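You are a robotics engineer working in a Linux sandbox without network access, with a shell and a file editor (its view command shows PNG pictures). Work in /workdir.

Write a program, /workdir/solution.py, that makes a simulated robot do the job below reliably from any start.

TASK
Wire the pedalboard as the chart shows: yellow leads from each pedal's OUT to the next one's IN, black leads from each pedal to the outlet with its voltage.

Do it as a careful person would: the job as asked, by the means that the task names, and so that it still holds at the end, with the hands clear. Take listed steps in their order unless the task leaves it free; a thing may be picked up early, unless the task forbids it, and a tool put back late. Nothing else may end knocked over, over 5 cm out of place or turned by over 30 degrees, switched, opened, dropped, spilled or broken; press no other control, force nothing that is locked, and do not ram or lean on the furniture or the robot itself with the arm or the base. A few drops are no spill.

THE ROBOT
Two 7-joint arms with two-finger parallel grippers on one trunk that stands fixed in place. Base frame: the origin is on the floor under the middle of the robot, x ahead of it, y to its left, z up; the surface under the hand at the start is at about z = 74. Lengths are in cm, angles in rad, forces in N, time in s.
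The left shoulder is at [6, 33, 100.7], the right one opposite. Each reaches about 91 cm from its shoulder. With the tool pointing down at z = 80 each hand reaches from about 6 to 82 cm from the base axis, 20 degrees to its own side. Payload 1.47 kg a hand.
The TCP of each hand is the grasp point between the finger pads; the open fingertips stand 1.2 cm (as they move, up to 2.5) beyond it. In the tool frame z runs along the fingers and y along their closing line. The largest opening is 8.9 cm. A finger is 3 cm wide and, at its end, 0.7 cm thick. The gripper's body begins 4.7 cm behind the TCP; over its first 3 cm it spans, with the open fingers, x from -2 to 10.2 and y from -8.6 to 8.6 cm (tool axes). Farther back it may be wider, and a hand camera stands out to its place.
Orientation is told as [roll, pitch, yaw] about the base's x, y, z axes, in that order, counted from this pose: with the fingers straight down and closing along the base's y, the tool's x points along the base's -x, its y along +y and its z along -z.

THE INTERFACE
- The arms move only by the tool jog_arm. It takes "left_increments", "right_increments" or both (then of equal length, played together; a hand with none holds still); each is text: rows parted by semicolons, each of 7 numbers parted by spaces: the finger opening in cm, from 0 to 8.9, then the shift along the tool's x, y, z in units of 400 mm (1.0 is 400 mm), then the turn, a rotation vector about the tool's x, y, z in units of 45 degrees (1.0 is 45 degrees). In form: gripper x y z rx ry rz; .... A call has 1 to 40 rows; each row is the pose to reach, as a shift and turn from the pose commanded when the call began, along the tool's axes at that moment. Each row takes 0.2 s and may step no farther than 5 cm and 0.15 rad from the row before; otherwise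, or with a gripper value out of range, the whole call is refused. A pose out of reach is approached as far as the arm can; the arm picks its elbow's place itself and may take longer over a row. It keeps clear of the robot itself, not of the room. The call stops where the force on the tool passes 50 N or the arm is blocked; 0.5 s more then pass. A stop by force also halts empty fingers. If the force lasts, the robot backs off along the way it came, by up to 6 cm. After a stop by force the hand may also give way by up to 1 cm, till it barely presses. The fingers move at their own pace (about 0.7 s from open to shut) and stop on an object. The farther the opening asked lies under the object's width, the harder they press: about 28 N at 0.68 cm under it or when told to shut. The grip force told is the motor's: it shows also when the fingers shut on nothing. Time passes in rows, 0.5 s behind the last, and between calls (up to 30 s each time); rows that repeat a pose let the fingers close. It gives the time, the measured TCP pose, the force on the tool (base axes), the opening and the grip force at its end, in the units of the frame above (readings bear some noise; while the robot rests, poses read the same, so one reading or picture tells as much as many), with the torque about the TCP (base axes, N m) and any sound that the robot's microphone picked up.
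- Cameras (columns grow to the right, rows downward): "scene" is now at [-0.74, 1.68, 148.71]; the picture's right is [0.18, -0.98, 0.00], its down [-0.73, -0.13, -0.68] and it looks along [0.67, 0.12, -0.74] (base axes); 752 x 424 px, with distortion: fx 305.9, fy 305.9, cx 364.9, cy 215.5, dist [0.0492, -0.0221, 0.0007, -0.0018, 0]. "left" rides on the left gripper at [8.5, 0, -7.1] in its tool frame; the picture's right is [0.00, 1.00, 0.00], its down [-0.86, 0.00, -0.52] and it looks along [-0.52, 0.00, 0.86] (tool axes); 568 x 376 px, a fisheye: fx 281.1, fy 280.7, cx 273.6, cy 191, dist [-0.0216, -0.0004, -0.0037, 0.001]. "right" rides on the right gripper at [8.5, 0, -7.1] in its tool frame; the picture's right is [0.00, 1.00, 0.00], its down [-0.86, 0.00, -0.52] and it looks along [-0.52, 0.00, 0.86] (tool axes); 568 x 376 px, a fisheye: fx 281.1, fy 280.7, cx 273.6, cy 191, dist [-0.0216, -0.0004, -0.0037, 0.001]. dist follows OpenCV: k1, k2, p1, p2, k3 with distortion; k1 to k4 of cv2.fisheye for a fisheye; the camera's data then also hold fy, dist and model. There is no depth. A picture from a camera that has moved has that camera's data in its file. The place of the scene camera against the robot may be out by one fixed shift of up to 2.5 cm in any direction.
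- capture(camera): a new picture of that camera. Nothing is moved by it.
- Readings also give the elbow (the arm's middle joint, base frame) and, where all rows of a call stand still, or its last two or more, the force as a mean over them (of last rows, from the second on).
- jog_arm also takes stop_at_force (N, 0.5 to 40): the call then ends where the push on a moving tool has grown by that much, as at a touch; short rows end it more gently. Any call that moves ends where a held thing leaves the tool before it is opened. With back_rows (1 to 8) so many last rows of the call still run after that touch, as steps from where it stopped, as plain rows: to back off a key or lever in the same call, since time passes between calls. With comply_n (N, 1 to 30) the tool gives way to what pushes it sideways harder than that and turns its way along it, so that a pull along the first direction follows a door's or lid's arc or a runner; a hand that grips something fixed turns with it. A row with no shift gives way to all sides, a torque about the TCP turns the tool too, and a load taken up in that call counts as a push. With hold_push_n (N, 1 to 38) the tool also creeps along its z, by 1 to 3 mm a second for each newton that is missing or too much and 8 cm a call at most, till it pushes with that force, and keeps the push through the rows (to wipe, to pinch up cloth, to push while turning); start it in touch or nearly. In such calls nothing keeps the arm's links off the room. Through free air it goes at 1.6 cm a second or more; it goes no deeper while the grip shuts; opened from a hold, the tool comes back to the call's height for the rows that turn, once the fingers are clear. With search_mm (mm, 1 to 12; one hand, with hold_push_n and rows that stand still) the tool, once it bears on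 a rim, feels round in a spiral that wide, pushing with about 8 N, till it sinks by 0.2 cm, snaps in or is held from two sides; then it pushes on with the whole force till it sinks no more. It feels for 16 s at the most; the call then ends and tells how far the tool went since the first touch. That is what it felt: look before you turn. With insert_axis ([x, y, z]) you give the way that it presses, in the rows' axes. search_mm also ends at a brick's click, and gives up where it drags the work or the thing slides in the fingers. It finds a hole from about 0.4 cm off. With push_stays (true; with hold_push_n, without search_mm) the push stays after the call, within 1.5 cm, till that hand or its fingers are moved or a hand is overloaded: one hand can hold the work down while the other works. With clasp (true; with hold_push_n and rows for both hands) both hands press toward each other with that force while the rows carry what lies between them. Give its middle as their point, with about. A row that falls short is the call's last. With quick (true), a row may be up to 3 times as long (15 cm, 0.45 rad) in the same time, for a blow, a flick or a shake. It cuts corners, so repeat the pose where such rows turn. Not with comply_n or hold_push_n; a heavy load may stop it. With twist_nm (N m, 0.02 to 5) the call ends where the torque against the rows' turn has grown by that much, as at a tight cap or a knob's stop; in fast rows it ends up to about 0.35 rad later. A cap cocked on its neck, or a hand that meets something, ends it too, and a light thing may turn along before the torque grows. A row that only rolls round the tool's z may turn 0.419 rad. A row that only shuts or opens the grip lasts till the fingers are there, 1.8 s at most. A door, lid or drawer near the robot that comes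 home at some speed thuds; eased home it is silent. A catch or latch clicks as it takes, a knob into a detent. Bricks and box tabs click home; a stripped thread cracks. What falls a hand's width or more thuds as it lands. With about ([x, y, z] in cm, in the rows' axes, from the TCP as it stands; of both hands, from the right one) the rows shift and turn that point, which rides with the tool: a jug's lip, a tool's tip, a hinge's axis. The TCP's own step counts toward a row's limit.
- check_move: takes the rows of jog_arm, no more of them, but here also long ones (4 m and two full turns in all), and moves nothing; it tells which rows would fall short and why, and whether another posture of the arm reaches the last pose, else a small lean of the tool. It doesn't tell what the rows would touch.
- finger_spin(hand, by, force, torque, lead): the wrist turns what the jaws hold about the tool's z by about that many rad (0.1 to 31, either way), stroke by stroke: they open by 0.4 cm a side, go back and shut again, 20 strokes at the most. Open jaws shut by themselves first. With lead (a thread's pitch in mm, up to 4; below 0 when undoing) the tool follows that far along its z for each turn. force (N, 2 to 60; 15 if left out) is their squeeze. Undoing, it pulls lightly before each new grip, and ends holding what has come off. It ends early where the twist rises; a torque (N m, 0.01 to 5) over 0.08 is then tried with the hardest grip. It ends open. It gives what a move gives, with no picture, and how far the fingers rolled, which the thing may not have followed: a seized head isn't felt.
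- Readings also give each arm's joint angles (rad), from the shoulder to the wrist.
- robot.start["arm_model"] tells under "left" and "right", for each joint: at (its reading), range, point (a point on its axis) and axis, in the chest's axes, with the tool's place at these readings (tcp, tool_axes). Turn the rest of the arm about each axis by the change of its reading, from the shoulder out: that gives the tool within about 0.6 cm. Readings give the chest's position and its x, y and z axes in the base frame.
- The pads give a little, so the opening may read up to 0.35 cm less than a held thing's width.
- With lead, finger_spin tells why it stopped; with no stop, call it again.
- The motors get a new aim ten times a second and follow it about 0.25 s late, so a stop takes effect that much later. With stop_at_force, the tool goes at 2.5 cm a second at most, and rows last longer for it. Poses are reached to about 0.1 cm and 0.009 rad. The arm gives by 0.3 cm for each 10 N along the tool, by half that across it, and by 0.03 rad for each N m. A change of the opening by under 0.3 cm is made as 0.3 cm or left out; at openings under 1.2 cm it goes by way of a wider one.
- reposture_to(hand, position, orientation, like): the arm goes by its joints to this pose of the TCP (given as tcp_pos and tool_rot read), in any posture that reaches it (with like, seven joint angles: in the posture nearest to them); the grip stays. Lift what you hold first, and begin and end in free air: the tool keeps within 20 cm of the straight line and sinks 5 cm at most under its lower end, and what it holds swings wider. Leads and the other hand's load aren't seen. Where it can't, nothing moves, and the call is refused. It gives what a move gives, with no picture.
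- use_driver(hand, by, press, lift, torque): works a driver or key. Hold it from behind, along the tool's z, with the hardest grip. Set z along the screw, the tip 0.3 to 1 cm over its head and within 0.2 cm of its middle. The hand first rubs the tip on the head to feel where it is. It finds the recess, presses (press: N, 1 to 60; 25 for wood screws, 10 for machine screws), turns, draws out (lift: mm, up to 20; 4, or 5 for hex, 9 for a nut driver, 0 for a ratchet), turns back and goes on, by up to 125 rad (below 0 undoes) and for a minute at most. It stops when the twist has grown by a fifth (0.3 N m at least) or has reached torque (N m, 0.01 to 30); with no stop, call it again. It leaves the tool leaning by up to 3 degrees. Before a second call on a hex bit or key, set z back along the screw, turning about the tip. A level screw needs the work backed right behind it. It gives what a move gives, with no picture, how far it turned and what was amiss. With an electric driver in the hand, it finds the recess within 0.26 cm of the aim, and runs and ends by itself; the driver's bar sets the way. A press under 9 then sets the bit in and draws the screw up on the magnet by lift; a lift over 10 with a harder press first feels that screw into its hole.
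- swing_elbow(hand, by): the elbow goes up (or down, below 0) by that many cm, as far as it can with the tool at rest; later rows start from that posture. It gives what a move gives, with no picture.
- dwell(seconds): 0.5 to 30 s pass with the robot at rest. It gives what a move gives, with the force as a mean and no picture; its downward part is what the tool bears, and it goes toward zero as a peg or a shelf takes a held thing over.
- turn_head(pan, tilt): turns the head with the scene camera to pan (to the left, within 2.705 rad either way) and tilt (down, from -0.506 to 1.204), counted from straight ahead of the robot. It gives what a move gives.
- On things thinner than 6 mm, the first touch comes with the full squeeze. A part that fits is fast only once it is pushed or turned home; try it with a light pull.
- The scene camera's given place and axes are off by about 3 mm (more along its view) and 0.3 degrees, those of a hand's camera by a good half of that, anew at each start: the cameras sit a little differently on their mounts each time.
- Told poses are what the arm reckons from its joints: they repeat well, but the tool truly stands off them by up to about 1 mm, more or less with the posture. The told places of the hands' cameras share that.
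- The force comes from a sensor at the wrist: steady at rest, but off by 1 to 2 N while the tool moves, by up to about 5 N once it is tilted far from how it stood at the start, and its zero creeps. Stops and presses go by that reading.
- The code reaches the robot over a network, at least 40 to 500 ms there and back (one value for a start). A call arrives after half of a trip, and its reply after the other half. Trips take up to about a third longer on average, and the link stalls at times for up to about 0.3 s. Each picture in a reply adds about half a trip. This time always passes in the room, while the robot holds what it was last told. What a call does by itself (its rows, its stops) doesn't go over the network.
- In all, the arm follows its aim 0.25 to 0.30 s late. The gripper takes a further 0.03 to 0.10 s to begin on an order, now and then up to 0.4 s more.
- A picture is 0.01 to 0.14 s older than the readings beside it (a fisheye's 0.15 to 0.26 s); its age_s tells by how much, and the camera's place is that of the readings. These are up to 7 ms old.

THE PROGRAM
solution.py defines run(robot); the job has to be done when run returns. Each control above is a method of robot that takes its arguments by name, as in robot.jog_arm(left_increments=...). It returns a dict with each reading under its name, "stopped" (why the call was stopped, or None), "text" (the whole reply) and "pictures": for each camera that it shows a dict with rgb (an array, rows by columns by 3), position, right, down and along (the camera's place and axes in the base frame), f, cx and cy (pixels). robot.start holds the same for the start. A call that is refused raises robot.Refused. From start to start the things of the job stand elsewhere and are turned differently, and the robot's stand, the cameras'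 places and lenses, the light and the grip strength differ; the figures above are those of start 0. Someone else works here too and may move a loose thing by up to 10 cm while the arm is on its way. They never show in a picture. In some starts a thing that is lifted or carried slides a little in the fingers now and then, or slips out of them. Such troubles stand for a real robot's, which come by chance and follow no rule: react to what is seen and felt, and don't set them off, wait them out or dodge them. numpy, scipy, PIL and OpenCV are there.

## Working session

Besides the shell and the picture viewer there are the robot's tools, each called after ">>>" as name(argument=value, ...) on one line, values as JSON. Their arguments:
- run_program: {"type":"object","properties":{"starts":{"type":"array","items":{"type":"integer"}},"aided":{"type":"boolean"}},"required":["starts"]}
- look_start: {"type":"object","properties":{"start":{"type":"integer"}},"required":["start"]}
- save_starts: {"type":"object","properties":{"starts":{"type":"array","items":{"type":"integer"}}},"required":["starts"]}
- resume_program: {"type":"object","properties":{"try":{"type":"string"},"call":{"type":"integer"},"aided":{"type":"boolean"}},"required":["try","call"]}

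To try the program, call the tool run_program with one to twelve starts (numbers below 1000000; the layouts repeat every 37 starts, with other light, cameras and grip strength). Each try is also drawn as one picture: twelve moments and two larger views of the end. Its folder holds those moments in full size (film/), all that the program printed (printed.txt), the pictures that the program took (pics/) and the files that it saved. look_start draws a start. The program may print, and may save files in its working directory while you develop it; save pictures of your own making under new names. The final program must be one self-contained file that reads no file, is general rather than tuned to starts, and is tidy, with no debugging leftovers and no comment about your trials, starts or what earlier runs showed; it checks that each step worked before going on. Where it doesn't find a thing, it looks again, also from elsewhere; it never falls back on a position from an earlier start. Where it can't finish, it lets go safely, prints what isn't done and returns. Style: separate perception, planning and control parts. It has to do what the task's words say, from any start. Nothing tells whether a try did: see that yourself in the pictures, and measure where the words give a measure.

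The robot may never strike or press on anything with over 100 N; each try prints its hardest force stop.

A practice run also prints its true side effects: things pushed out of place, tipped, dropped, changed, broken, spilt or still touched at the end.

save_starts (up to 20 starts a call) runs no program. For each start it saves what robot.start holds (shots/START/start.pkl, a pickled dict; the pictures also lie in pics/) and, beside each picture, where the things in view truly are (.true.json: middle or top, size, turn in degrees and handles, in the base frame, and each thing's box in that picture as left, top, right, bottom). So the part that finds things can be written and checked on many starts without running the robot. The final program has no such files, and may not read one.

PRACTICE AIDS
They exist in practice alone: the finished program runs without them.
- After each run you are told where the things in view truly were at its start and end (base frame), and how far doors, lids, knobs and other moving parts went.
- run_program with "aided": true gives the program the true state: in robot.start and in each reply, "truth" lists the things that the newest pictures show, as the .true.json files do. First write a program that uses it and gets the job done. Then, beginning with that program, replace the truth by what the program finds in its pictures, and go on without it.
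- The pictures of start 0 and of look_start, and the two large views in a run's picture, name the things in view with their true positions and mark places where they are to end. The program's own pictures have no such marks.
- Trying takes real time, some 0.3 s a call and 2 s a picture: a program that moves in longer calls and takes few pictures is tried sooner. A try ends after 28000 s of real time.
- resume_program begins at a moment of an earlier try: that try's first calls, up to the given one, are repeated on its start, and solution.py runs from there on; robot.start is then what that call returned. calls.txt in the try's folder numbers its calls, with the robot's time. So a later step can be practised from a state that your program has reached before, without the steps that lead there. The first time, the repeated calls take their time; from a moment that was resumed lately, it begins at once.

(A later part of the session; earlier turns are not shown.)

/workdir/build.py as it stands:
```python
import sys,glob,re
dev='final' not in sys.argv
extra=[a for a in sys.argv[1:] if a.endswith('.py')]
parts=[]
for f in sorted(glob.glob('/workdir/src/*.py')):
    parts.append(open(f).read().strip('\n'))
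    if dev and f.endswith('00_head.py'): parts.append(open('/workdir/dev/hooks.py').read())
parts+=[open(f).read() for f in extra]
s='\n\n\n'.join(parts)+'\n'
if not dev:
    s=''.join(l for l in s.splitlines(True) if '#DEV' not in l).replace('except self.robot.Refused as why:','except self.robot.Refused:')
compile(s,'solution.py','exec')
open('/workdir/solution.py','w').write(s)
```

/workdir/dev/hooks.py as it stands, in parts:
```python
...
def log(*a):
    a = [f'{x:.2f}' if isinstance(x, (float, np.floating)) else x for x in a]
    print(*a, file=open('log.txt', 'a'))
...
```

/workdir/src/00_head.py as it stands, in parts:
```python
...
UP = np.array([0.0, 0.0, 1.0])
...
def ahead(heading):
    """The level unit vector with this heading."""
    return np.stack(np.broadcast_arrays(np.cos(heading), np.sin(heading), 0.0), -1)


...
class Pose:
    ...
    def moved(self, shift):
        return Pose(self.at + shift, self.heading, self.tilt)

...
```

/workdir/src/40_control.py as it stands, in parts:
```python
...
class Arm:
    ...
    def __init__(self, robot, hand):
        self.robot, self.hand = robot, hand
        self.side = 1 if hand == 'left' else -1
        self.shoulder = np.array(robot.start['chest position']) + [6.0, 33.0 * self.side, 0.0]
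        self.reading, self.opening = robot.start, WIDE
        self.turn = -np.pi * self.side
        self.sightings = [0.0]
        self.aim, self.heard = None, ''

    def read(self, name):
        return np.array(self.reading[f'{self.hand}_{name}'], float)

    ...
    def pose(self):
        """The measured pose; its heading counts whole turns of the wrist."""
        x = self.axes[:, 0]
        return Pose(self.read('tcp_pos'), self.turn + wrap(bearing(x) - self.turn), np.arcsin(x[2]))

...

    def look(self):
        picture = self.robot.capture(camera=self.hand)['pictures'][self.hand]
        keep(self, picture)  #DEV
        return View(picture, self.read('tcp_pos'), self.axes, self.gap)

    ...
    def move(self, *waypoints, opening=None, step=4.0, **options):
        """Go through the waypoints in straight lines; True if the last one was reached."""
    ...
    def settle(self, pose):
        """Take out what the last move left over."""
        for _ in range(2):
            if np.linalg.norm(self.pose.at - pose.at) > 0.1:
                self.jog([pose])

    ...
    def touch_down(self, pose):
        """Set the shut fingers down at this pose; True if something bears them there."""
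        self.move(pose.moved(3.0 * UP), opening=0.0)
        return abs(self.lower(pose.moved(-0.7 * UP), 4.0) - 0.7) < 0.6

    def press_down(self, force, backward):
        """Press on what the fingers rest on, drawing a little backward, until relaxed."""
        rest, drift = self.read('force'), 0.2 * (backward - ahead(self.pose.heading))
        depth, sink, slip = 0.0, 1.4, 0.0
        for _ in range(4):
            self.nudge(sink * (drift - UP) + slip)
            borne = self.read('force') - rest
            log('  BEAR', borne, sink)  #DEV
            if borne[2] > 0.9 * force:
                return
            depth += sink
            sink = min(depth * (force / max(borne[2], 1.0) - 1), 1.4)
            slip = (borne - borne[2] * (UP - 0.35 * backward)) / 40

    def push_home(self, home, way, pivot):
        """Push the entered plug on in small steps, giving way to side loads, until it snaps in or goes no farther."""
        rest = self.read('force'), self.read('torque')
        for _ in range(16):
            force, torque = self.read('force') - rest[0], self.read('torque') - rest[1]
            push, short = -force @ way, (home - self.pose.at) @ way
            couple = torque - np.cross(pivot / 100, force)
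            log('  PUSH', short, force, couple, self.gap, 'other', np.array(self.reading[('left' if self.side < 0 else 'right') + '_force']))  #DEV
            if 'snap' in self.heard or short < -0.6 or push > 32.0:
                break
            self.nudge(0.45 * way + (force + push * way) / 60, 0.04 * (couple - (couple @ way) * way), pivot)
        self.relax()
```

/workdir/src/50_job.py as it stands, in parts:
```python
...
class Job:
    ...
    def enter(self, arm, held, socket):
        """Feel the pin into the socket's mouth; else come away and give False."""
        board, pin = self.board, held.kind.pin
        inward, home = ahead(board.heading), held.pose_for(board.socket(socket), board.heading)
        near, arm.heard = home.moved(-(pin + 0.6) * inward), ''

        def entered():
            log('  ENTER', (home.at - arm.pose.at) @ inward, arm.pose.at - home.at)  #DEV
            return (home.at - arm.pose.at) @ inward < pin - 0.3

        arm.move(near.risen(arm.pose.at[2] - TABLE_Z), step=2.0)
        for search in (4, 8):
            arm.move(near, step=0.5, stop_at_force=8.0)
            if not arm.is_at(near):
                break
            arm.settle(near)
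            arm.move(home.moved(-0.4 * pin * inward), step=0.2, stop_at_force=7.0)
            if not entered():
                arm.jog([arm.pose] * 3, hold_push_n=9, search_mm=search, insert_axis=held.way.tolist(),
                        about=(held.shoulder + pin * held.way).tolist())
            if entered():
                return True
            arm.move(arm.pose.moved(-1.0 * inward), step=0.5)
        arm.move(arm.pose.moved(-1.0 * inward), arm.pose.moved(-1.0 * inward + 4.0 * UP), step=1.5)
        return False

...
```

```bash
cd /workdir && cut -c1-210 runs/018_start26/log.txt
```

```text
  [shot 0 call 1]
HOLD 1.41 [ 1.98 -0.11  2.19] [ 0.04 -0.01]
BOARD [54.17 13.08 -0.34]
STEADY [ 4.72 -2.19] 0.69 0.10
  2 r travel0 t51 r17 [58.92 10.73 93.01] err [ 0.03 -0.14  0.01] h0.69/0.69 tilt0.101 F [-0.1  0.2  0.4] gap 8.88 q [ 0.7  0.7  0.   1.1 -0.   1.2  0. ]  
  3 r jog2 t53 r22 [58.89 11.02 86.56] err [-0.    0.15 -0.05] h0.69/0.69 tilt0.096 F [ 0.4 -0.3 -0.9] gap 0.00 q [ 0.7  0.8  0.   1.2 -0.   1.   0. ]  
  4 r jog1 t54 r24 [58.86 10.87 84.96] err [-0.03 -0.    0.05] h0.69/0.69 tilt0.105 F [-0.4  0.   0. ] gap 0.00 q [ 0.7  0.8  0.   1.3 -0.   1.   0. ]  
  5 r jog5 t56 r30 [58.9  10.88 83.44] err [0.01 0.01 0.53] h0.69/0.69 tilt0.096 F [-0.3  0.   1.5] gap 0.00 q [ 0.7  0.8  0.   1.2 -0.   1.   0. ] stop_at_force stopped in row 5 (right hand): the force on the 
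  6 l jog1 t57 r34 [48.41 28.27 84.45] err [ 0.01  0.09 -0.04] h-0.01/-0.00 tilt0.101 F [ 0.6 -0.3 -0.4] gap 1.41 q [ 0.5 -0.  -0.3  2.5 -0.   0.6  0.1]  
  7 l jog8 t59 r44 [48.43 28.15 80.68] err [ 0.03 -0.03 -0.03] h-0.00/-0.00 tilt0.096 F [ 0.3 -0.2 -0.3] gap 1.41 q [ 0.5  0.1 -0.3  2.5  0.   0.5  0.1] stop_at_force 
  8 l jog12 t62 r56 [50.44 28.16 80.73] err [-0.36 -0.01  0.02] h-0.00/-0.00 tilt0.098 F [ 3.7 -0.8 -2.2] gap 1.41 q [ 0.4  0.2 -0.3  2.4  0.1  0.5  0.1] stop_at_force stopped in row 12 (left hand): the force o
  ENTER 1.56 [-1.56 -0.01  0.02]
  ENTER 1.56 [-1.56 -0.01  0.02]
  9 r nudge2 t63 r59 [58.89 10.85 83.46] err [0.49 0.15 1.42] h0.69/0.00 tilt0.112 F [ 1.9 -1.  14.5] gap 0.00 q [ 0.7  0.8  0.   1.3 -0.   0.9  0. ]  
  BEAR [ 2.2 -1.  13. ] 1.40
  10 r nudge2 t64 r61 [58.84 10.83 83.49] err [0.99 0.33 2.85] h0.69/0.00 tilt0.129 F [ 4.2 -1.8 28.6] gap 0.00 q [ 0.7  0.8  0.   1.3 -0.   0.9  0. ]  
  BEAR [ 4.5 -1.8 27.1] 1.40
  11 r nudge2 t65 r65 [58.82 10.81 83.5 ] err [1.27 0.42 3.37] h0.69/0.00 tilt0.138 F [ 7.   0.2 33.5] gap 0.00 q [ 0.7  0.8  0.   1.3 -0.   0.9  0. ]  
  BEAR [ 7.3  0.2 32. ] 0.51
  PUSH 1.56 [0. 0. 0.] [0. 0. 0.] 1.41 other [0.1 0.2 0.5]
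  12 l nudge2 t66 r68 [50.44 28.15 80.71] err [-0.45 -0.01 -0.02] h-0.00/0.00 tilt0.101 F [-3.4 -0.1  0.9] gap 1.41 q [ 0.4  0.2 -0.3  2.4  0.1  0.5  0.1]  
  PUSH 1.56 [-7.1  0.7  3.1] [-0.03  0.    0.  ] 1.41 other [ 7.5  0.6 33.2]
  13 l nudge2 t67 r72 [50.82 28.16 80.7 ] err [-0.52 -0.01 -0.08] h-0.00/0.00 tilt0.098 F [-6.2 -0.6  0.8] gap 1.41 q [ 0.4  0.2 -0.3  2.4  0.1  0.5  0.1]  
  PUSH 1.18 [-9.9  0.2  3. ] [-0.01  0.   -0.01] 1.41 other [ 7.4  0.8 33. ]
  14 l nudge2 t68 r76 [50.94 28.18 80.73] err [-0.85  0.01 -0.1 ] h-0.00/0.00 tilt0.091 F [-13.8  -0.2   4. ] gap 1.41 q [ 0.4  0.2 -0.3  2.4  0.1  0.5  0. ]  
  PUSH 1.06 [-17.5   0.6   6.2] [-0.05 -0.06 -0.02] 1.41 other [ 7.9  1.  32.8]
  15 l nudge2 t69 r80 [51.03 28.16 80.73] err [-1.21 -0.02 -0.2 ] h-0.00/0.00 tilt0.084 F [-18.9  -0.2   5.4] gap 1.41 q [ 0.4  0.2 -0.3  2.4  0.1  0.5  0. ]  
  PUSH 0.97 [-22.6   0.6   7.6] [-0.05 -0.02 -0.03] 1.41 other [ 8.   0.9 32.7]
  16 l nudge2 t70 r84 [51.51 28.18 80.68] err [-1.17 -0.01 -0.37] h-0.00/0.00 tilt0.075 F [-16.2  -0.4   0.1] gap 1.41 q [ 0.4  0.2 -0.3  2.4  0.1  0.5  0. ]  
  PUSH 0.49 [-19.9   0.4   2.3] [-0.07 -0.02 -0.03] 1.41 other [ 7.6  0.9 32.8]
  17 l nudge2 t71 r88 [51.93 28.21 80.7 ] err [-1.2   0.01 -0.39] h-0.01/0.00 tilt0.075 F [-16.4  -1.6  -0.5] gap 1.41 q [ 0.4  0.2 -0.3  2.3  0.1  0.5  0. ]  
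  PUSH 0.07 [-20.1  -0.8   1.7] [-0.04 -0.03 -0.02] 1.41 other [ 7.6  0.9 32.9]
  18 l nudge2 t72 r91 [52.17 28.15 80.69] err [-1.41 -0.04 -0.42] h-0.00/0.00 tilt0.075 F [-20.4  -0.7   1.9] gap 1.41 q [ 0.4  0.2 -0.3  2.3  0.1  0.5  0. ]   heard: snap
  PUSH -0.17 [-24.1   0.1   4.1] [-0.03  0.14  0.03] 1.41 other [ 8.   0.8 32.7]
  19 l jog3 t73 r96 [52.16 28.14 80.69] err [-0.01 -0.01  0.  ] h-0.00/-0.00 tilt0.078 F [ 5.8 -0.1 -6.1] gap 1.41 q [ 0.4  0.2 -0.3  2.3  0.1  0.5  0. ]  
  20 r jog3 t75 r99 [58.8  10.78 83.51] err [-0.02 -0.03  0.01] h0.69/0.69 tilt0.140 F [-0.3  0.   0.4] gap 0.00 q [ 0.7  0.8  0.   1.3 -0.   0.9  0. ]  
INSERT PHASER IN heard: snap off [ 0.16 -0.03 -0.02] tilt -0.02 yaw -0.00
  21 l jog1 t76 r103 [51.96 28.13 80.79] err [-0.2  -0.01  0.1 ] h-0.00/-0.00 tilt0.082 F [ 0.7 -0.4 -0.2] gap 2.04 q [ 0.4  0.2 -0.3  2.3  0.1  0.5  0. ]  
  22 l jog4 t78 r106 [51.94 28.13 92.97] err [-0.02  0.   -0.03] h-0.01/-0.00 tilt0.080 F [ 0.3 -0.3 -0.8] gap 2.04 q [ 0.4 -0.  -0.3  2.2 -0.   0.9  0.1]  
  23 r jog3 t79 r108 [58.81 10.74 93.02] err [ 0.01 -0.04  0.02] h0.69/0.69 tilt0.138 F [0.1 0.  0.4] gap 0.00 q [ 0.7  0.7  0.   1.2 -0.   1.1  0. ]  
  24 r travel0 t82 r112 [ 35.93 -52.04 103.66] err [-0.08 -0.01 -0.03] h-0.50/-0.50 tilt0.203 F [-0.2  0.2 -0.3] gap 0.00 q [-0.6 -0.6 -0.   2.4  0.   1.1 -0.1]  
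  25 l travel0 t84 r116 [47.72 30.19 92.94] err [-0.01  0.09 -0.06] h-0.01/-0.00 tilt0.551 F [ 1.5 -1.3 -0.5] gap 2.04 q [-0.4 -0.5  0.6  2.8  0.6  0.3 -0.3]  
  26 l jog2 t84 r117 [47.73 29.98 90.08] err [-0.   -0.12  0.08] h-0.00/-0.00 tilt0.550 F [ 2.  -1.1 -0.7] gap 8.88 q [-0.4 -0.3  0.6  2.8  0.6  0.1 -0.4]  
  [shot 1 call 27]
NOT SEATED FUZZ OUT
NOT SEATED PHASER OUT
NOT SEATED FUZZ 9V
NOT SEATED PHASER 18V
  28 l jog2 t86 r120 [47.72 29.98 92.97] err [-0.01  0.   -0.03] h-0.00/-0.00 tilt0.550 F [ 2.2 -1.2 -0.3] gap 8.88 q [-0.4 -0.5  0.6  2.8  0.6  0.3 -0.3]  
  29 l travel0 t88 r123 [47.67 13.14 93.  ] err [-0.    0.04  0.  ] h-0.01/-0.00 tilt0.552 F [ 1.8 -1.2 -0.8] gap 8.88 q [ 0.2 -0.2  0.3  2.6 -0.6  0.3  1. ]  
  30 l jog2 t89 r125 [47.63 13.04 89.99] err [-0.04 -0.06 -0.01] h-0.00/-0.00 tilt0.546 F [ 1.6 -1.6 -0.2] gap 8.88 q [ 0.1 -0.2  0.4  2.6 -0.7  0.3  1.1]  
  [shot 2 call 31]
NOT SEATED POWER 9V
NOT SEATED POWER 18V
NOT SEATED POWER 24V
NOT SEATED POWER 12V
  32 l jog2 t90 r128 [47.65 13.06 93.01] err [0.02 0.02 0.01] h-0.00/-0.00 tilt0.546 F [ 1.9 -0.8 -0.5] gap 8.88 q [ 0.2 -0.2  0.3  2.6 -0.5  0.3  1. ]  
  33 l travel0 t92 r131 [ 35.98  51.96 103.73] err [-0.03 -0.01  0.04] h0.50/0.50 tilt0.200 F [ 0.9 -0.4 -0.3] gap 8.88 q [-0.6 -0.6  0.   2.4  0.   1.1 -0.1]  
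  34 r travel0 t95 r135 [47.59 -3.84 93.01] err [-0.03  0.06  0.01] h-0.00/-0.00 tilt0.552 F [-0.8  0.6 -0.8] gap 0.00 q [ 0.2 -0.   0.5  2.4 -0.7  0.5  1.3]  
  35 r jog2 t96 r137 [47.62 -3.9  89.93] err [ 0.   -0.   -0.07] h-0.00/-0.00 tilt0.548 F [-0.8  0.9 -0.2] gap 8.84 q [ 0.1  0.   0.5  2.4 -0.9  0.5  1.4]  
  [shot 3 call 36]
NOT SEATED DELAY IN
NOT SEATED DELAY OUT
NOT SEATED REVERB IN
NOT SEATED REVERB 24V
NOT SEATED DELAY 12V
```

```bash
cd /workdir && python -m dev.t_s 018_start26 1 2 && python - <<'E'
p='/workdir/src/40_control.py'; s=open(p).read()
s=s.replace("""        self.aim, self.heard = None, ''
""","""        self.aim, self.heard, self.rest = None, '', (0.0, 0.0)
""")
s=s.replace('''    def look(self):''','''    def tare(self):
        self.rest = self.read('force'), self.read('torque')

    def look(self):''')
s=s.replace("""        rest = self.read('force'), self.read('torque')
        for _ in range(16):
            force, torque = self.read('force') - rest[0], self.read('torque') - rest[1]
""","""        for _ in range(16):
            force, torque = self.read('force') - self.rest[0], self.read('torque') - self.rest[1]
""")
s=s.replace("""        self.move(pose.moved(3.0 * UP), opening=0.0)
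""","""        self.move(pose.moved(3.0 * UP), opening=0.0)
        self.tare()
""")
s=s.replace("""        rest, drift = self.read('force'), 0.2 * (backward - ahead(self.pose.heading))
""","""        drift = 0.2 * (backward - ahead(self.pose.heading))
""").replace("borne = self.read('force') - rest\n","borne = self.read('force') - self.rest[0]\n").replace("0.9 * force","0.85 * force")
open(p,'w').write(s)
p='/workdir/src/50_job.py'; s=open(p).read()
s=s.replace("""            arm.settle(near)
""","""            arm.settle(near)
            arm.tare()
""")
open(p,'w').write(s)
E
python build.py
```

```text
(no output)
```

View /workdir/v/a.png

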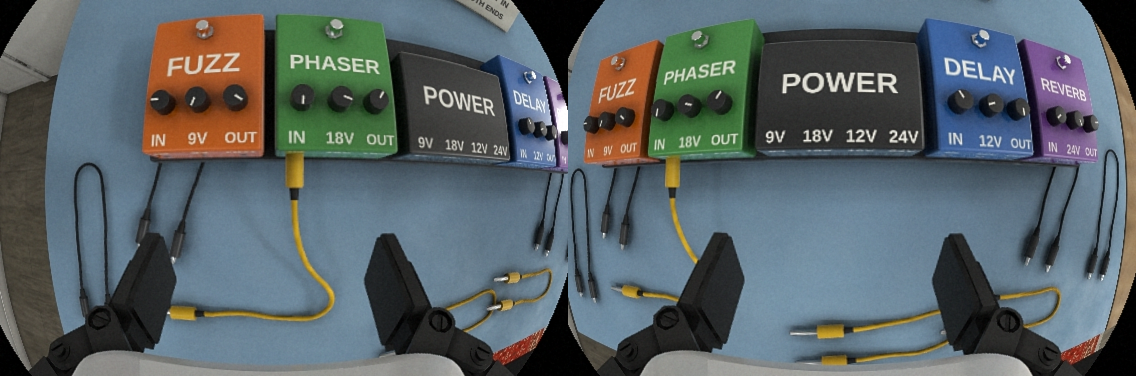

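>>> run_program(starts=[26,13,0,1])

```text
start 26: the program crashed; ended at 1525 s after 875 calls; force stops 0; side effects: none; picture: runs/019_start26/film.png
truly, at the start (base frame, cm): patch lead middle [41.3, 21.3, 74.3]; patch plug middle [34.8, 28.4, 74.7], turned 11.0 degrees; patch plug middle [38.3, 30.4, 74.7], turned -6.0 degrees; patch lead middle [35.7, 5.5, 74.3]; patch plug middle [32.9, 14.6, 74.7], turned -13.0 degrees; patch plug middle [36.8, 15.0, 74.7], turned -73.0 degrees; patch lead middle [36.7, -10.4, 74.3]; patch plug middle [35.8, -0.9, 74.8], turned -55.0 degrees; patch plug middle [39.7, -1.3, 74.7], turned -19.0 degrees; power lead middle [47.2, 50.6, 74.3]; power plug middle [37.3, 48.6, 74.6], turned 72.0 degrees; power plug middle [37.3, 52.6, 74.6], turned -26.0 degrees; power lead middle [56.2, 38.3, 74.3]; power plug middle [46.2, 39.2, 74.6], turned 56.0 degrees; power plug middle [47.3, 43.1, 74.6], turned -48.0 degrees; power lead middle [53.2, -14.7, 74.2]
truly, at the end (base frame, cm): patch lead middle [45.1, 30.8, 77.1]; patch plug middle [53.8, 32.2, 78.7], turned 90.0 degrees; patch plug middle [53.9, 28.1, 78.7], turned 90.0 degrees; patch lead middle [46.2, 12.9, 77.6]; patch plug middle [53.9, 21.7, 78.7], turned 91.0 degrees; patch plug middle [53.9, 4.3, 78.7], turned 106.0 degrees; patch lead middle [44.7, -4.3, 77.8]; patch plug middle [53.9, -2.2, 78.7], turned 91.0 degrees; patch plug middle [54.0, -6.2, 78.7], turned 94.0 degrees; power lead middle [52.8, 21.1, 80.1]; power plug middle [52.9, 24.9, 78.7], turned -87.0 degrees; power plug middle [52.9, 17.6, 78.7], turned 97.0 degrees; power lead middle [50.8, 36.7, 75.2]; power plug middle [52.9, 35.3, 78.7], turned 107.0 degrees; power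 plug middle [39.8, 36.0, 74.6], turned -124.0 degrees; power lead middle [46.3, 0.2, 77.8]
Traceback (most recent call last):
  File "solution.py", line 1322, in run
    Job(robot).run()
    ~~~~~~~~~~~~~~^^
  File "solution.py", line 1310, in run
    self.inspect()
    ~~~~~~~~~~~~^^
  File "solution.py", line 1295, in inspect
    view = self.look_from(arm, Pose(spot, self.board.heading, 0.55))
  File "solution.py", line 981, in look_from
    self.go(arm, pose)
    ~~~~~~~^^^^^^^^^^^
  File "solution.py", line 968, in go
    self.park(self.other(arm))
    ~~~~~~~~~^^^^^^^^^^^^^^^^^
  File "solution.py", line 977, in park
    arm.travel(Pose(arm.shoulder + [30.0, 19.0 * arm.side, 3.0], 0.5 * arm.side, 0.2))
    ~~~~~~~~~~^^^^^^^^^^^^^^^^^^^^^^^^^^^^^^^^^^^^^^^^^^^^^^^^^^^^^^^^^^^^^^^^^^^^^^^^
  File "solution.py", line 892, in travel
    told(self, 'travel', 0, pose, {})  #DEV
    ~~~~^^^^^^^^^^^^^^^^^^^^^^^^^^^^^
  File "solution.py", line 187, in told
    if time.time()-_T0>_CAP: raise SystemError('dev cap')
                             ^^^^^^^^^^^^^^^^^^^^^^^^^^^^
SystemError: dev cap

start 13: the program crashed; ended at 1411 s after 735 calls; force stops 0; side effects: none; picture: runs/019_start13/film.png
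truly, at the start (base frame, cm): patch lead middle [59.5, 11.9, 74.3]; patch plug middle [52.7, 18.6, 74.7], turned 14.0 degrees; patch plug middle [56.0, 20.8, 74.7], turned -3.0 degrees; patch lead middle [49.9, -2.9, 74.3]; patch plug middle [51.6, 6.5, 74.7], turned -41.0 degrees; patch plug middle [55.3, 5.0, 74.7], turned -58.0 degrees; patch lead middle [58.5, -21.2, 74.3]; patch plug middle [54.8, -12.3, 74.7], turned -8.0 degrees; patch plug middle [58.7, -11.6, 74.7], turned -24.0 degrees; power lead middle [58.3, 38.6, 74.3]; power plug middle [48.2, 39.4, 74.6], turned 56.0 degrees; power plug middle [49.3, 43.2, 74.6], turned -90.0 degrees; power lead middle [64.8, 28.9, 74.3]; power plug middle [55.6, 31.5, 74.6], turned 53.0 degrees; power plug middle [57.5, 35.0, 74.6], turned -113.0 degrees; power lead middle [64.2, -25.6, 74.4]
truly, at the end (base frame, cm): patch lead middle [60.9, 20.2, 77.4]; patch plug middle [70.3, 22.2, 78.7], turned 90.0 degrees; patch plug middle [70.0, 18.2, 78.7], turned 100.0 degrees; patch lead middle [61.8, 3.4, 77.3]; patch plug middle [69.9, 11.8, 78.7], turned 90.0 degrees; patch plug middle [69.3, -5.6, 78.7], turned -96.0 degrees; patch lead middle [60.0, -13.8, 76.8]; patch plug middle [69.1, -12.1, 78.7], turned 89.0 degrees; patch plug middle [68.9, -16.1, 78.7], turned 90.0 degrees; power lead middle [60.9, 10.8, 76.7]; power plug middle [69.0, 15.1, 78.8], turned -7.0 degrees; power plug middle [68.6, 4.7, 78.7], turned -89.0 degrees; power lead middle [64.1, 18.1, 77.8]; power plug middle [69.3, 25.4, 78.7], turned -76.0 degrees; power plug middle [68.6, 7.8, 78.7], turned -90.0 degrees; power lead middle [59.0, -19.3, 76.2]
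Traceback (most recent call last):
  File "solution.py", line 1322, in run
    Job(robot).run()
    ~~~~~~~~~~~~~~^^
  File "solution.py", line 1309, in run
    self.wire(link)
    ~~~~~~~~~^^^^^^
  File "solution.py", line 1042, in wire
    self.second_end(link, next(iter(set(link.sockets) - set(empty))), empty[0], attempt)
    ~~~~~~~~~~~~~~~^^^^^^^^^^^^^^^^^^^^^^^^^^^^^^^^^^^^^^^^^^^^^^^^^^^^^^^^^^^^^^^^^^^^^
  File "solution.py", line 1109, in second_end
    if self.tug(table, kind, path, 0.0, True) or not grasp:
       ~~~~~~~~^^^^^^^^^^^^^^^^^^^^^^^^^^^^^^
  File "solution.py", line 1279, in tug
    self.go(arm, tug.pinch)
    ~~~~~~~^^^^^^^^^^^^^^^^
  File "solution.py", line 972, in go
    return arm.travel(above)
           ~~~~~~~~~~^^^^^^^
  File "solution.py", line 892, in travel
    told(self, 'travel', 0, pose, {})  #DEV
    ~~~~^^^^^^^^^^^^^^^^^^^^^^^^^^^^^
  File "solution.py", line 187, in told
    if time.time()-_T0>_CAP: raise SystemError('dev cap')
                             ^^^^^^^^^^^^^^^^^^^^^^^^^^^^
SystemError: dev cap

start 0: the program crashed; ended at 1523 s after 799 calls; force stops 1, the hardest at 50 N; side effects: pb power2 is still touched; picture: runs/019_start0/film.png
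truly, at the start (base frame, cm): patch lead middle [55.6, 20.5, 74.3]; patch plug middle [50.6, 28.7, 74.7], turned -2.0 degrees; patch plug middle [54.4, 30.0, 74.7], turned -14.0 degrees; patch lead middle [56.6, 3.3, 74.3]; patch plug middle [50.4, 10.6, 74.7], turned 7.0 degrees; patch plug middle [53.9, 12.5, 74.7], turned -4.0 degrees; patch lead middle [63.9, -14.8, 74.3]; patch plug middle [60.0, -6.1, 74.7], turned -15.0 degrees; patch plug middle [63.9, -5.3, 74.7], turned -29.0 degrees; power lead middle [63.6, 48.9, 74.3]; power plug middle [53.9, 46.3, 74.6], turned 76.0 degrees; power plug middle [53.6, 50.3, 74.6], turned -22.0 degrees; power lead middle [70.7, 39.8, 74.2]; power plug middle [63.8, 32.2, 74.6], turned 95.0 degrees; power plug middle [63.1, 36.2, 74.6], turned -74.0 degrees; power lead middle [65.8, -23.4, 74.6]
truly, at the end (base frame, cm): patch lead middle [62.0, 30.7, 76.5]; patch plug middle [70.7, 32.3, 78.7], turned 88.0 degrees; patch plug middle [70.7, 28.3, 78.7], turned 113.0 degrees; patch lead middle [63.0, 13.2, 76.8]; patch plug middle [70.6, 21.9, 78.7], turned 91.0 degrees; patch plug middle [70.6, 4.4, 78.7], turned -95.0 degrees; patch lead middle [61.2, -3.4, 76.0]; patch plug middle [70.6, -2.0, 78.7], turned -98.0 degrees; patch plug middle [69.8, -6.9, 75.1], turned -62.0 degrees; power lead middle [66.9, 21.1, 78.3]; power plug middle [69.5, 25.1, 78.7], turned -109.0 degrees; power plug middle [69.6, 14.7, 78.8], turned 89.0 degrees; power lead middle [63.5, 24.5, 77.2]; power plug middle [69.6, 17.8, 78.7], turned 90.0 degrees; power plug middle [69.5, 35.4, 78.6], turned 126.0 degrees; power lead middle [61.5, -1.0, 76.2]
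Traceback (most recent call last):
  File "solution.py", line 1322, in run
    Job(robot).run()
    ~~~~~~~~~~~~~~^^
  File "solution.py", line 1309, in run
    self.wire(link)
    ~~~~~~~~~^^^^^^
  File "solution.py", line 1042, in wire
    self.second_end(link, next(iter(set(link.sockets) - set(empty))), empty[0], attempt)
    ~~~~~~~~~~~~~~~^^^^^^^^^^^^^^^^^^^^^^^^^^^^^^^^^^^^^^^^^^^^^^^^^^^^^^^^^^^^^^^^^^^^^
  File "solution.py", line 1109, in second_end
    if self.tug(table, kind, path, 0.0, True) or not grasp:
       ~~~~~~~~^^^^^^^^^^^^^^^^^^^^^^^^^^^^^^
  File "solution.py", line 1281, in tug
    if arm.lower(tug.pinch.moved(-0.15 * UP), 3.0) < 1.0:
       ~~~~~~~~~^^^^^^^^^^^^^^^^^^^^^^^^^^^^^^^^^^
  File "solution.py", line 905, in lower
    self.move(pose, step=0.5, stop_at_force=force)
    ~~~~~~~~~^^^^^^^^^^^^^^^^^^^^^^^^^^^^^^^^^^^^^
  File "solution.py", line 869, in move
    if not self.jog(poses[first:first + self.MOST_ROWS], **options):
           ~~~~~~~~^^^^^^^^^^^^^^^^^^^^^^^^^^^^^^^^^^^^^^^^^^^^^^^^
  File "solution.py", line 843, in jog
    told(self, 'jog', len(rows := poses), poses[-1], options)  #DEV
    ~~~~^^^^^^^^^^^^^^^^^^^^^^^^^^^^^^^^^^^^^^^^^^^^^^^^^^^^^
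  File "solution.py", line 187, in told
    if time.time()-_T0>_CAP: raise SystemError('dev cap')
                             ^^^^^^^^^^^^^^^^^^^^^^^^^^^^
SystemError: dev cap

start 1: the program ran to its end; ended at 1261 s after 585 calls; force stops 0; side effects: none; picture: runs/019_start1/film.png
truly, at the start (base frame, cm): patch lead middle [34.8, 10.6, 74.3]; patch plug middle [36.9, 19.9, 74.7], turned -42.0 degrees; patch plug middle [40.6, 18.2, 74.7], turned -38.0 degrees; patch lead middle [43.5, -1.7, 74.3]; patch plug middle [37.6, 5.9, 74.7], turned -34.0 degrees; patch plug middle [41.2, 7.6, 74.7], turned 10.0 degrees; patch lead middle [46.8, -21.5, 74.3]; patch plug middle [43.2, -13.6, 74.7], turned 17.0 degrees; patch plug middle [46.7, -11.8, 74.7], turned -147.0 degrees; power lead middle [51.0, 43.3, 74.3]; power plug middle [42.0, 38.7, 74.6], turned 88.0 degrees; power plug middle [40.9, 42.5, 74.6], turned -10.0 degrees; power lead middle [60.7, 30.4, 74.2]; power plug middle [53.3, 23.3, 74.6], turned 115.0 degrees; power plug middle [51.3, 26.8, 74.6], turned -49.0 degrees; power lead middle [60.5, -27.5, 74.3]
truly, at the end (base frame, cm): patch lead middle [53.0, 18.7, 78.1]; patch plug middle [61.7, 21.1, 78.7], turned 91.0 degrees; patch plug middle [61.8, 17.1, 78.7], turned -107.0 degrees; patch lead middle [54.0, 1.9, 77.3]; patch plug middle [61.7, 10.7, 78.7], turned 91.0 degrees; patch plug middle [61.7, -6.8, 78.7], turned 96.0 degrees; patch lead middle [53.3, -12.6, 77.4]; patch plug middle [61.7, -13.2, 78.7], turned 91.0 degrees; patch plug middle [61.7, -17.2, 78.7], turned 93.0 degrees; power lead middle [52.6, 8.7, 77.3]; power plug middle [60.8, 13.9, 78.7], turned 102.0 degrees; power plug middle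 [60.7, 3.5, 78.7], turned -93.0 degrees; power lead middle [53.6, 14.4, 77.5]; power plug middle [60.8, 6.6, 78.7], turned 89.0 degrees; power plug middle [60.8, 24.2, 78.7], turned -151.0 degrees; power lead middle [52.2, -7.9, 77.5]
```

```bash
cd /workdir; cat > dev/hl.sh <<'E'
#!/bin/bash
grep -v -e '^  [0-9]' -e '\[shot' -e PUSH -e BEAR -e '^HOLD' -e '^BOARD \[' -e STEADY -e 'CARRY hooked False' -e '  ENTER' runs/$1/log.txt | sed -e 's/np.float64//g; s/np.True_/T/g; s/np.False_/F/g; s/array//g' | sed -E 's/([0-9]\.[0-9]{2})[0-9]+/\1/g; s/ +/ /g' | cut -c1-${2:-150}
E
chmod +x dev/hl.sh; dev/hl.sh 019_start1; cat runs/019_start1/printed.txt | head
```

```text
LINK ('FUZZ OUT', 'PHASER IN') attempt 0 empty ['FUZZ OUT', 'PHASER IN']
FIRST 6 [-22.19 13.48] 1.15 twin [-25.84 15.11] cost -0.63 ('left', 'PHASER IN', (0.0), T)
HOVER (([-0.14, -0.27, 0. ]), (-0.02), np.float32(0.98)) ((0.0), 2.59, 0.1)
INSERT PHASER IN heard: snap off [-0.08 -0. 0. ] tilt -0.01 yaw 0.00
LINK ('FUZZ OUT', 'PHASER IN') attempt 1 empty ['FUZZ OUT']
SECOND [([-20.4, 2.9], 2.0, 261.3), ([-9.1, 26.3], 0.9, 1.7), ([-17.8, -18.5], 2.1, 2420.9), ([-14.3, -16.6], 2.1, 2088.8)] shown 28.50
 grasp ('left', (0.18), T, (2.67))
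HOVER (([-0.54, -0.51, 0. ]), (-0.0), np.float32(0.87)) ((0.17), 2.4, 0.1)
LINK ('FUZZ OUT', 'PHASER IN') attempt 2 empty ['FUZZ OUT']
SECOND [([-20.4, 3.0], 2.0, 255.9), ([-14.3, -16.5], 2.1, 2088.2), ([-17.8, -18.4], 2.1, 2398.4), ([-9.1, 26.3], 0.9, 2.0)] shown 28.50
 grasp ('left', (0.23), T, (4.17))
TUG ('left', ([-13.36, 20.17]), ([-11., 1.]), (1.48))
LINK ('FUZZ OUT', 'PHASER IN') attempt 3 empty ['FUZZ OUT']
SECOND [([-15.3, 13.8], 1.2, 8.3), ([-20.4, 2.9], 2.0, 31.0), ([-17.8, -18.5], 2.1, 805.0), ([-14.3, -16.6], 2.1, 688.8), ([-1.2, 12.8], 1.6, 48.4), (
 grasp ('left', (0.0), T, (0.20))
HOVER (([-0.17, -0.27, 0. ]), (-0.02), np.float32(0.98)) ((0.0), 2.59, 0.1)
INSERT FUZZ OUT heard: snap off [-0.18 0.08 0.02] tilt -0.02 yaw -0.01
LINK ('FUZZ OUT', 'PHASER IN') attempt 4 empty []
LINK ('PHASER OUT', 'DELAY IN') attempt 0 empty ['PHASER OUT', 'DELAY IN']
FIRST 6 [-19.08 5.89] 2.03 twin [-25.27 2.24] cost -0.15 ('left', 'DELAY IN', (0.0), T)
HOVER (([ 0.1 , -0.48, 0. ]), (0.03), np.float32(0.98)) ((0.00), 2.59, 0.1)
INSERT DELAY IN heard: snap off [ 0.12 0.02 -0.08] tilt -0.05 yaw -0.01
LINK ('PHASER OUT', 'DELAY IN') attempt 1 empty ['PHASER OUT']
SECOND [([-17.9, -15.6], 2.1, 37.6), ([-19.5, 1.7], 2.0, 1.3), ([-3.5, 23.1], -2.6, 2038.5), ([-9.8, 23.9], 0.7, 1133.5), ([-14.2, -13.8], 2.0, 22.1),
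 grasp ('left', (0.0), T, (0.21))
HOVER (([ 0.21, -0.54, 0. ]), (-0.04), np.float32(0.94)) ((0.0), 2.59, 0.1)
INSERT PHASER OUT heard: snap off [ 0.16 0.1 -0.1 ] tilt -0.05 yaw -0.02
LINK ('PHASER OUT', 'DELAY IN') attempt 2 empty []
LINK ('DELAY OUT', 'REVERB IN') attempt 0 empty ['DELAY OUT', 'REVERB IN']
FIRST 2 [-14.3 -13.57] 2.02 twin [-17.98 -15.3 ] cost 1.03 ('right', 'REVERB IN', (0.0), T)
HOVER (([ 0.1 , -0.53, 0. ]), (0.02), np.float32(0.98)) ((0.02), 2.59, 0.1)
INSERT REVERB IN heard: snap off [ 0.35 -0.01 -0.19] tilt -0.05 yaw 0.01
LINK ('DELAY OUT', 'REVERB IN') attempt 1 empty ['DELAY OUT']
SECOND [([-10.1, -5.9], 1.5, 2.2), ([-8.0, 17.4], 3.0, 1203.6)] shown 28.50
 grasp ('right', (0.0), T, (0.23))
HOVER (([-0.19, -0.77, 0. ]), (-0.01), np.float32(0.93)) ((0.15), 2.59, 0.1)
LINK ('DELAY OUT', 'REVERB IN') attempt 2 empty ['DELAY OUT']
SECOND [([-10.1, -5.9], 1.5, 2.3), ([-7.7, 17.5], 3.1, 1270.9)] shown 28.50
 grasp ('right', (0.0), T, (1.23))
HOVER (([-0.14, -0.8 , 0. ]), (-0.0), np.float32(0.93)) ((0.15), 2.59, 0.1)
INSERT DELAY OUT heard: snap off [-0.07 0.03 -0.15] tilt -0.01 yaw 0.01
LINK ('DELAY OUT', 'REVERB IN') attempt 3 empty []
LINK ('FUZZ 9V', 'POWER 9V') attempt 0 empty ['FUZZ 9V', 'POWER 9V']
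FIRST 4 [-8.65 25.47] -2.54 twin [-7.11 21.94] cost 1.48 ('left', 'FUZZ 9V', (0.0), T)
HOVER (([ 0.06, -0.2 , 0. ]), (0.02), np.float32(0.87)) ((0.03), 2.4, 0.1)
LINK ('FUZZ 9V', 'POWER 9V') attempt 1 empty ['FUZZ 9V', 'POWER 9V']
FIRST 4 [-17.77 37.65] -2.85 twin [-17.7 41.73] cost 2.06 ('left', 'FUZZ 9V', (0.0), T)
HOVER (([ 0.19, -0.19, 0. ]), (0.06), np.float32(0.88)) ((0.05), 2.4, 0.1)
LINK ('FUZZ 9V', 'POWER 9V') attempt 2 empty ['FUZZ 9V', 'POWER 9V']
FIRST 4 [-18.42 41.6 ] -2.85 twin [-17.84 37.63] cost 2.26 ('left', 'FUZZ 9V', (0.0), T)
HOVER (([-0.06, -0.19, 0. ]), (0.04), np.float32(0.87)) ((0.04), 2.4, 0.1)
LINK ('FUZZ 9V', 'POWER 9V') attempt 3 empty ['FUZZ 9V', 'POWER 9V']
FIRST 4 [-8.68 25.45] -2.52 twin [-7.14 21.87] cost 2.48 ('left', 'FUZZ 9V', (0.0), T)
HOVER (([ 0.13, -0.13, 0. ]), (-0.01), np.float32(0.89)) ((0.02), 2.4, 0.1)
CARRY hooked True
INSERT FUZZ 9V heard: snap off [ 0.03 0.02 -0.03] tilt -0.02 yaw -0.01
LINK ('FUZZ 9V', 'POWER 9V') attempt 4 empty ['POWER 9V']
SECOND [([-23.7, 33.4], 1.7, 2.9), ([-17.7, 38.5], -3.0, 125.3), ([-18.6, 41.7], -2.9, 162.6)] shown 35.50
 grasp ('left', (0.0), T, (0.15))
HOVER (([-0.11, -0.15, 0. ]), (0.0), np.float32(0.91)) ((0.0), 2.4, 0.1)
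INSERT POWER 9V heard: snap off [-0.09 0.17 -0.01] tilt -0.02 yaw -0.02
LINK ('FUZZ 9V', 'POWER 9V') attempt 5 empty []
LINK ('PHASER 18V', 'POWER 18V') attempt 0 empty ['PHASER 18V', 'POWER 18V']
FIRST 3 [-17.7 38.56] -2.96 twin [-18.63 41.67] cost 3.11 ('left', 'PHASER 18V', (0.0), T)
HOVER (([-0.05, -0.26, 0. ]), (0.05), np.float32(0.88)) ((0.03), 2.4, 0.1)
INSERT PHASER 18V off [ 1.03 0.18 -0.43] tilt -0.04 yaw -0.01
INSERT PHASER 18V off [ 1. 0.16 -0.2 ] tilt -0.06 yaw -0.01
INSERT PHASER 18V heard: snap off [-0.48 0.01 -0.04] tilt -0.03 yaw -0.00
LINK ('PHASER 18V', 'POWER 18V') attempt 1 empty ['POWER 18V']
SECOND [([-23.9, 35.7], 2.1, 3.6), ([-0.7, 23.9], -1.6, 24.6)] shown 35.50
 grasp ('left', (0.0), T, (0.16))
HOVER (([-0.01, -0.36, 0. ]), (-0.0), np.float32(0.81)) ((0.02), 2.4, 0.1)
INSERT POWER 18V heard: snap off [-0.04 0.22 0.12] tilt -0.02 yaw -0.03
LINK ('PHASER 18V', 'POWER 18V') attempt 2 empty []
LINK ('REVERB 24V', 'POWER 24V') attempt 0 empty ['REVERB 24V', 'POWER 24V']
FIRST 4 [-11.01 -26.28] 2.66 twin [ -9.13 -22.44] cost 1.52 ('right', 'REVERB 24V', (0.0), T)
HOVER (([-0.13, -0.49, 0. ]), (0.08), np.float32(0.82)) ((0.03), 2.4, 0.1)
LINK ('REVERB 24V', 'POWER 24V') attempt 1 empty ['REVERB 24V', 'POWER 24V']
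FIRST 4 [ -9.14 -22.84] 2.69 twin [-11.09 -26.27] cost 1.36 ('right', 'REVERB 24V', (0.0), T)
HOVER (([-0.05, -0.35, 0. ]), (0.06), np.float32(0.81)) ((0.04), 2.4, 0.1)
LINK ('REVERB 24V', 'POWER 24V') attempt 2 empty ['REVERB 24V', 'POWER 24V']
FIRST 4 [-24.38 -32.79] -2.92 twin [-23.71 -36.76] cost 1.80 ('right', 'REVERB 24V', (0.0), T)
HOVER (([ 0.07, -0.21, 0. ]), (0.0), np.float32(0.9)) ((0.0), 2.4, 0.1)
INSERT REVERB 24V heard: snap off [-0.23 0.05 -0.16] tilt -0.01 yaw -0.00
LINK ('REVERB 24V', 'POWER 24V') attempt 3 empty ['POWER 24V']
SECOND [([-22.3, -34.9], -2.4, 11.5), ([-10.3, -27.0], 2.7, 37.5), ([-8.8, -22.7], 2.6, 34.8)] shown 30.50
 grasp ('right', (0.0), T, (0.17))
HOVER (([ 0.09, -0.07, 0. ]), (-0.01), np.float32(0.97)) ((0.0), 2.4, 0.1)
INSERT POWER 24V heard: snap off [-0.07 0. -0.05] tilt -0.03 yaw 0.01
LINK ('REVERB 24V', 'POWER 24V') attempt 4 empty []
LINK ('DELAY 12V', 'POWER 12V') attempt 0 empty ['DELAY 12V', 'POWER 12V']
FIRST 2 [ -8.77 -22.69] 2.63 twin [-11.05 -26.28] cost 2.36 ('right', 'DELAY 12V', (0.0), T)
HOVER (([-0.25, -0.28, 0. ]), (0.07), np.float32(0.83)) ((0.04), 2.4, 0.1)
INSERT DELAY 12V heard: snap off [-0.12 0.03 -0. ] tilt -0.01 yaw 0.00
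LINK ('DELAY 12V', 'POWER 12V') attempt 1 empty ['POWER 12V']
SECOND [([-26.2, -23.7], -3.0, 9.1)] shown 35.50
 grasp ('right', (0.0), T, (0.16))
HOVER (([ 0.14, -0.29, 0. ]), (0.02), np.float32(0.86)) ((0.06), 2.4, 0.1)
LINK ('DELAY 12V', 'POWER 12V') attempt 2 empty ['POWER 12V']
SECOND [([-26.2, -23.7], -3.0, 11.7)] shown 35.50
 grasp ('right', (0.0), T, (1.16))
HOVER (([ 0.02, -0.24, 0. ]), (0.02), np.float32(0.86)) ((0.04), 2.2, 0.1)
INSERT POWER 12V heard: snap off [-0.25 -0.04 0.04] tilt -0.02 yaw 0.01
LINK ('DELAY 12V', 'POWER 12V') attempt 3 empty []
```

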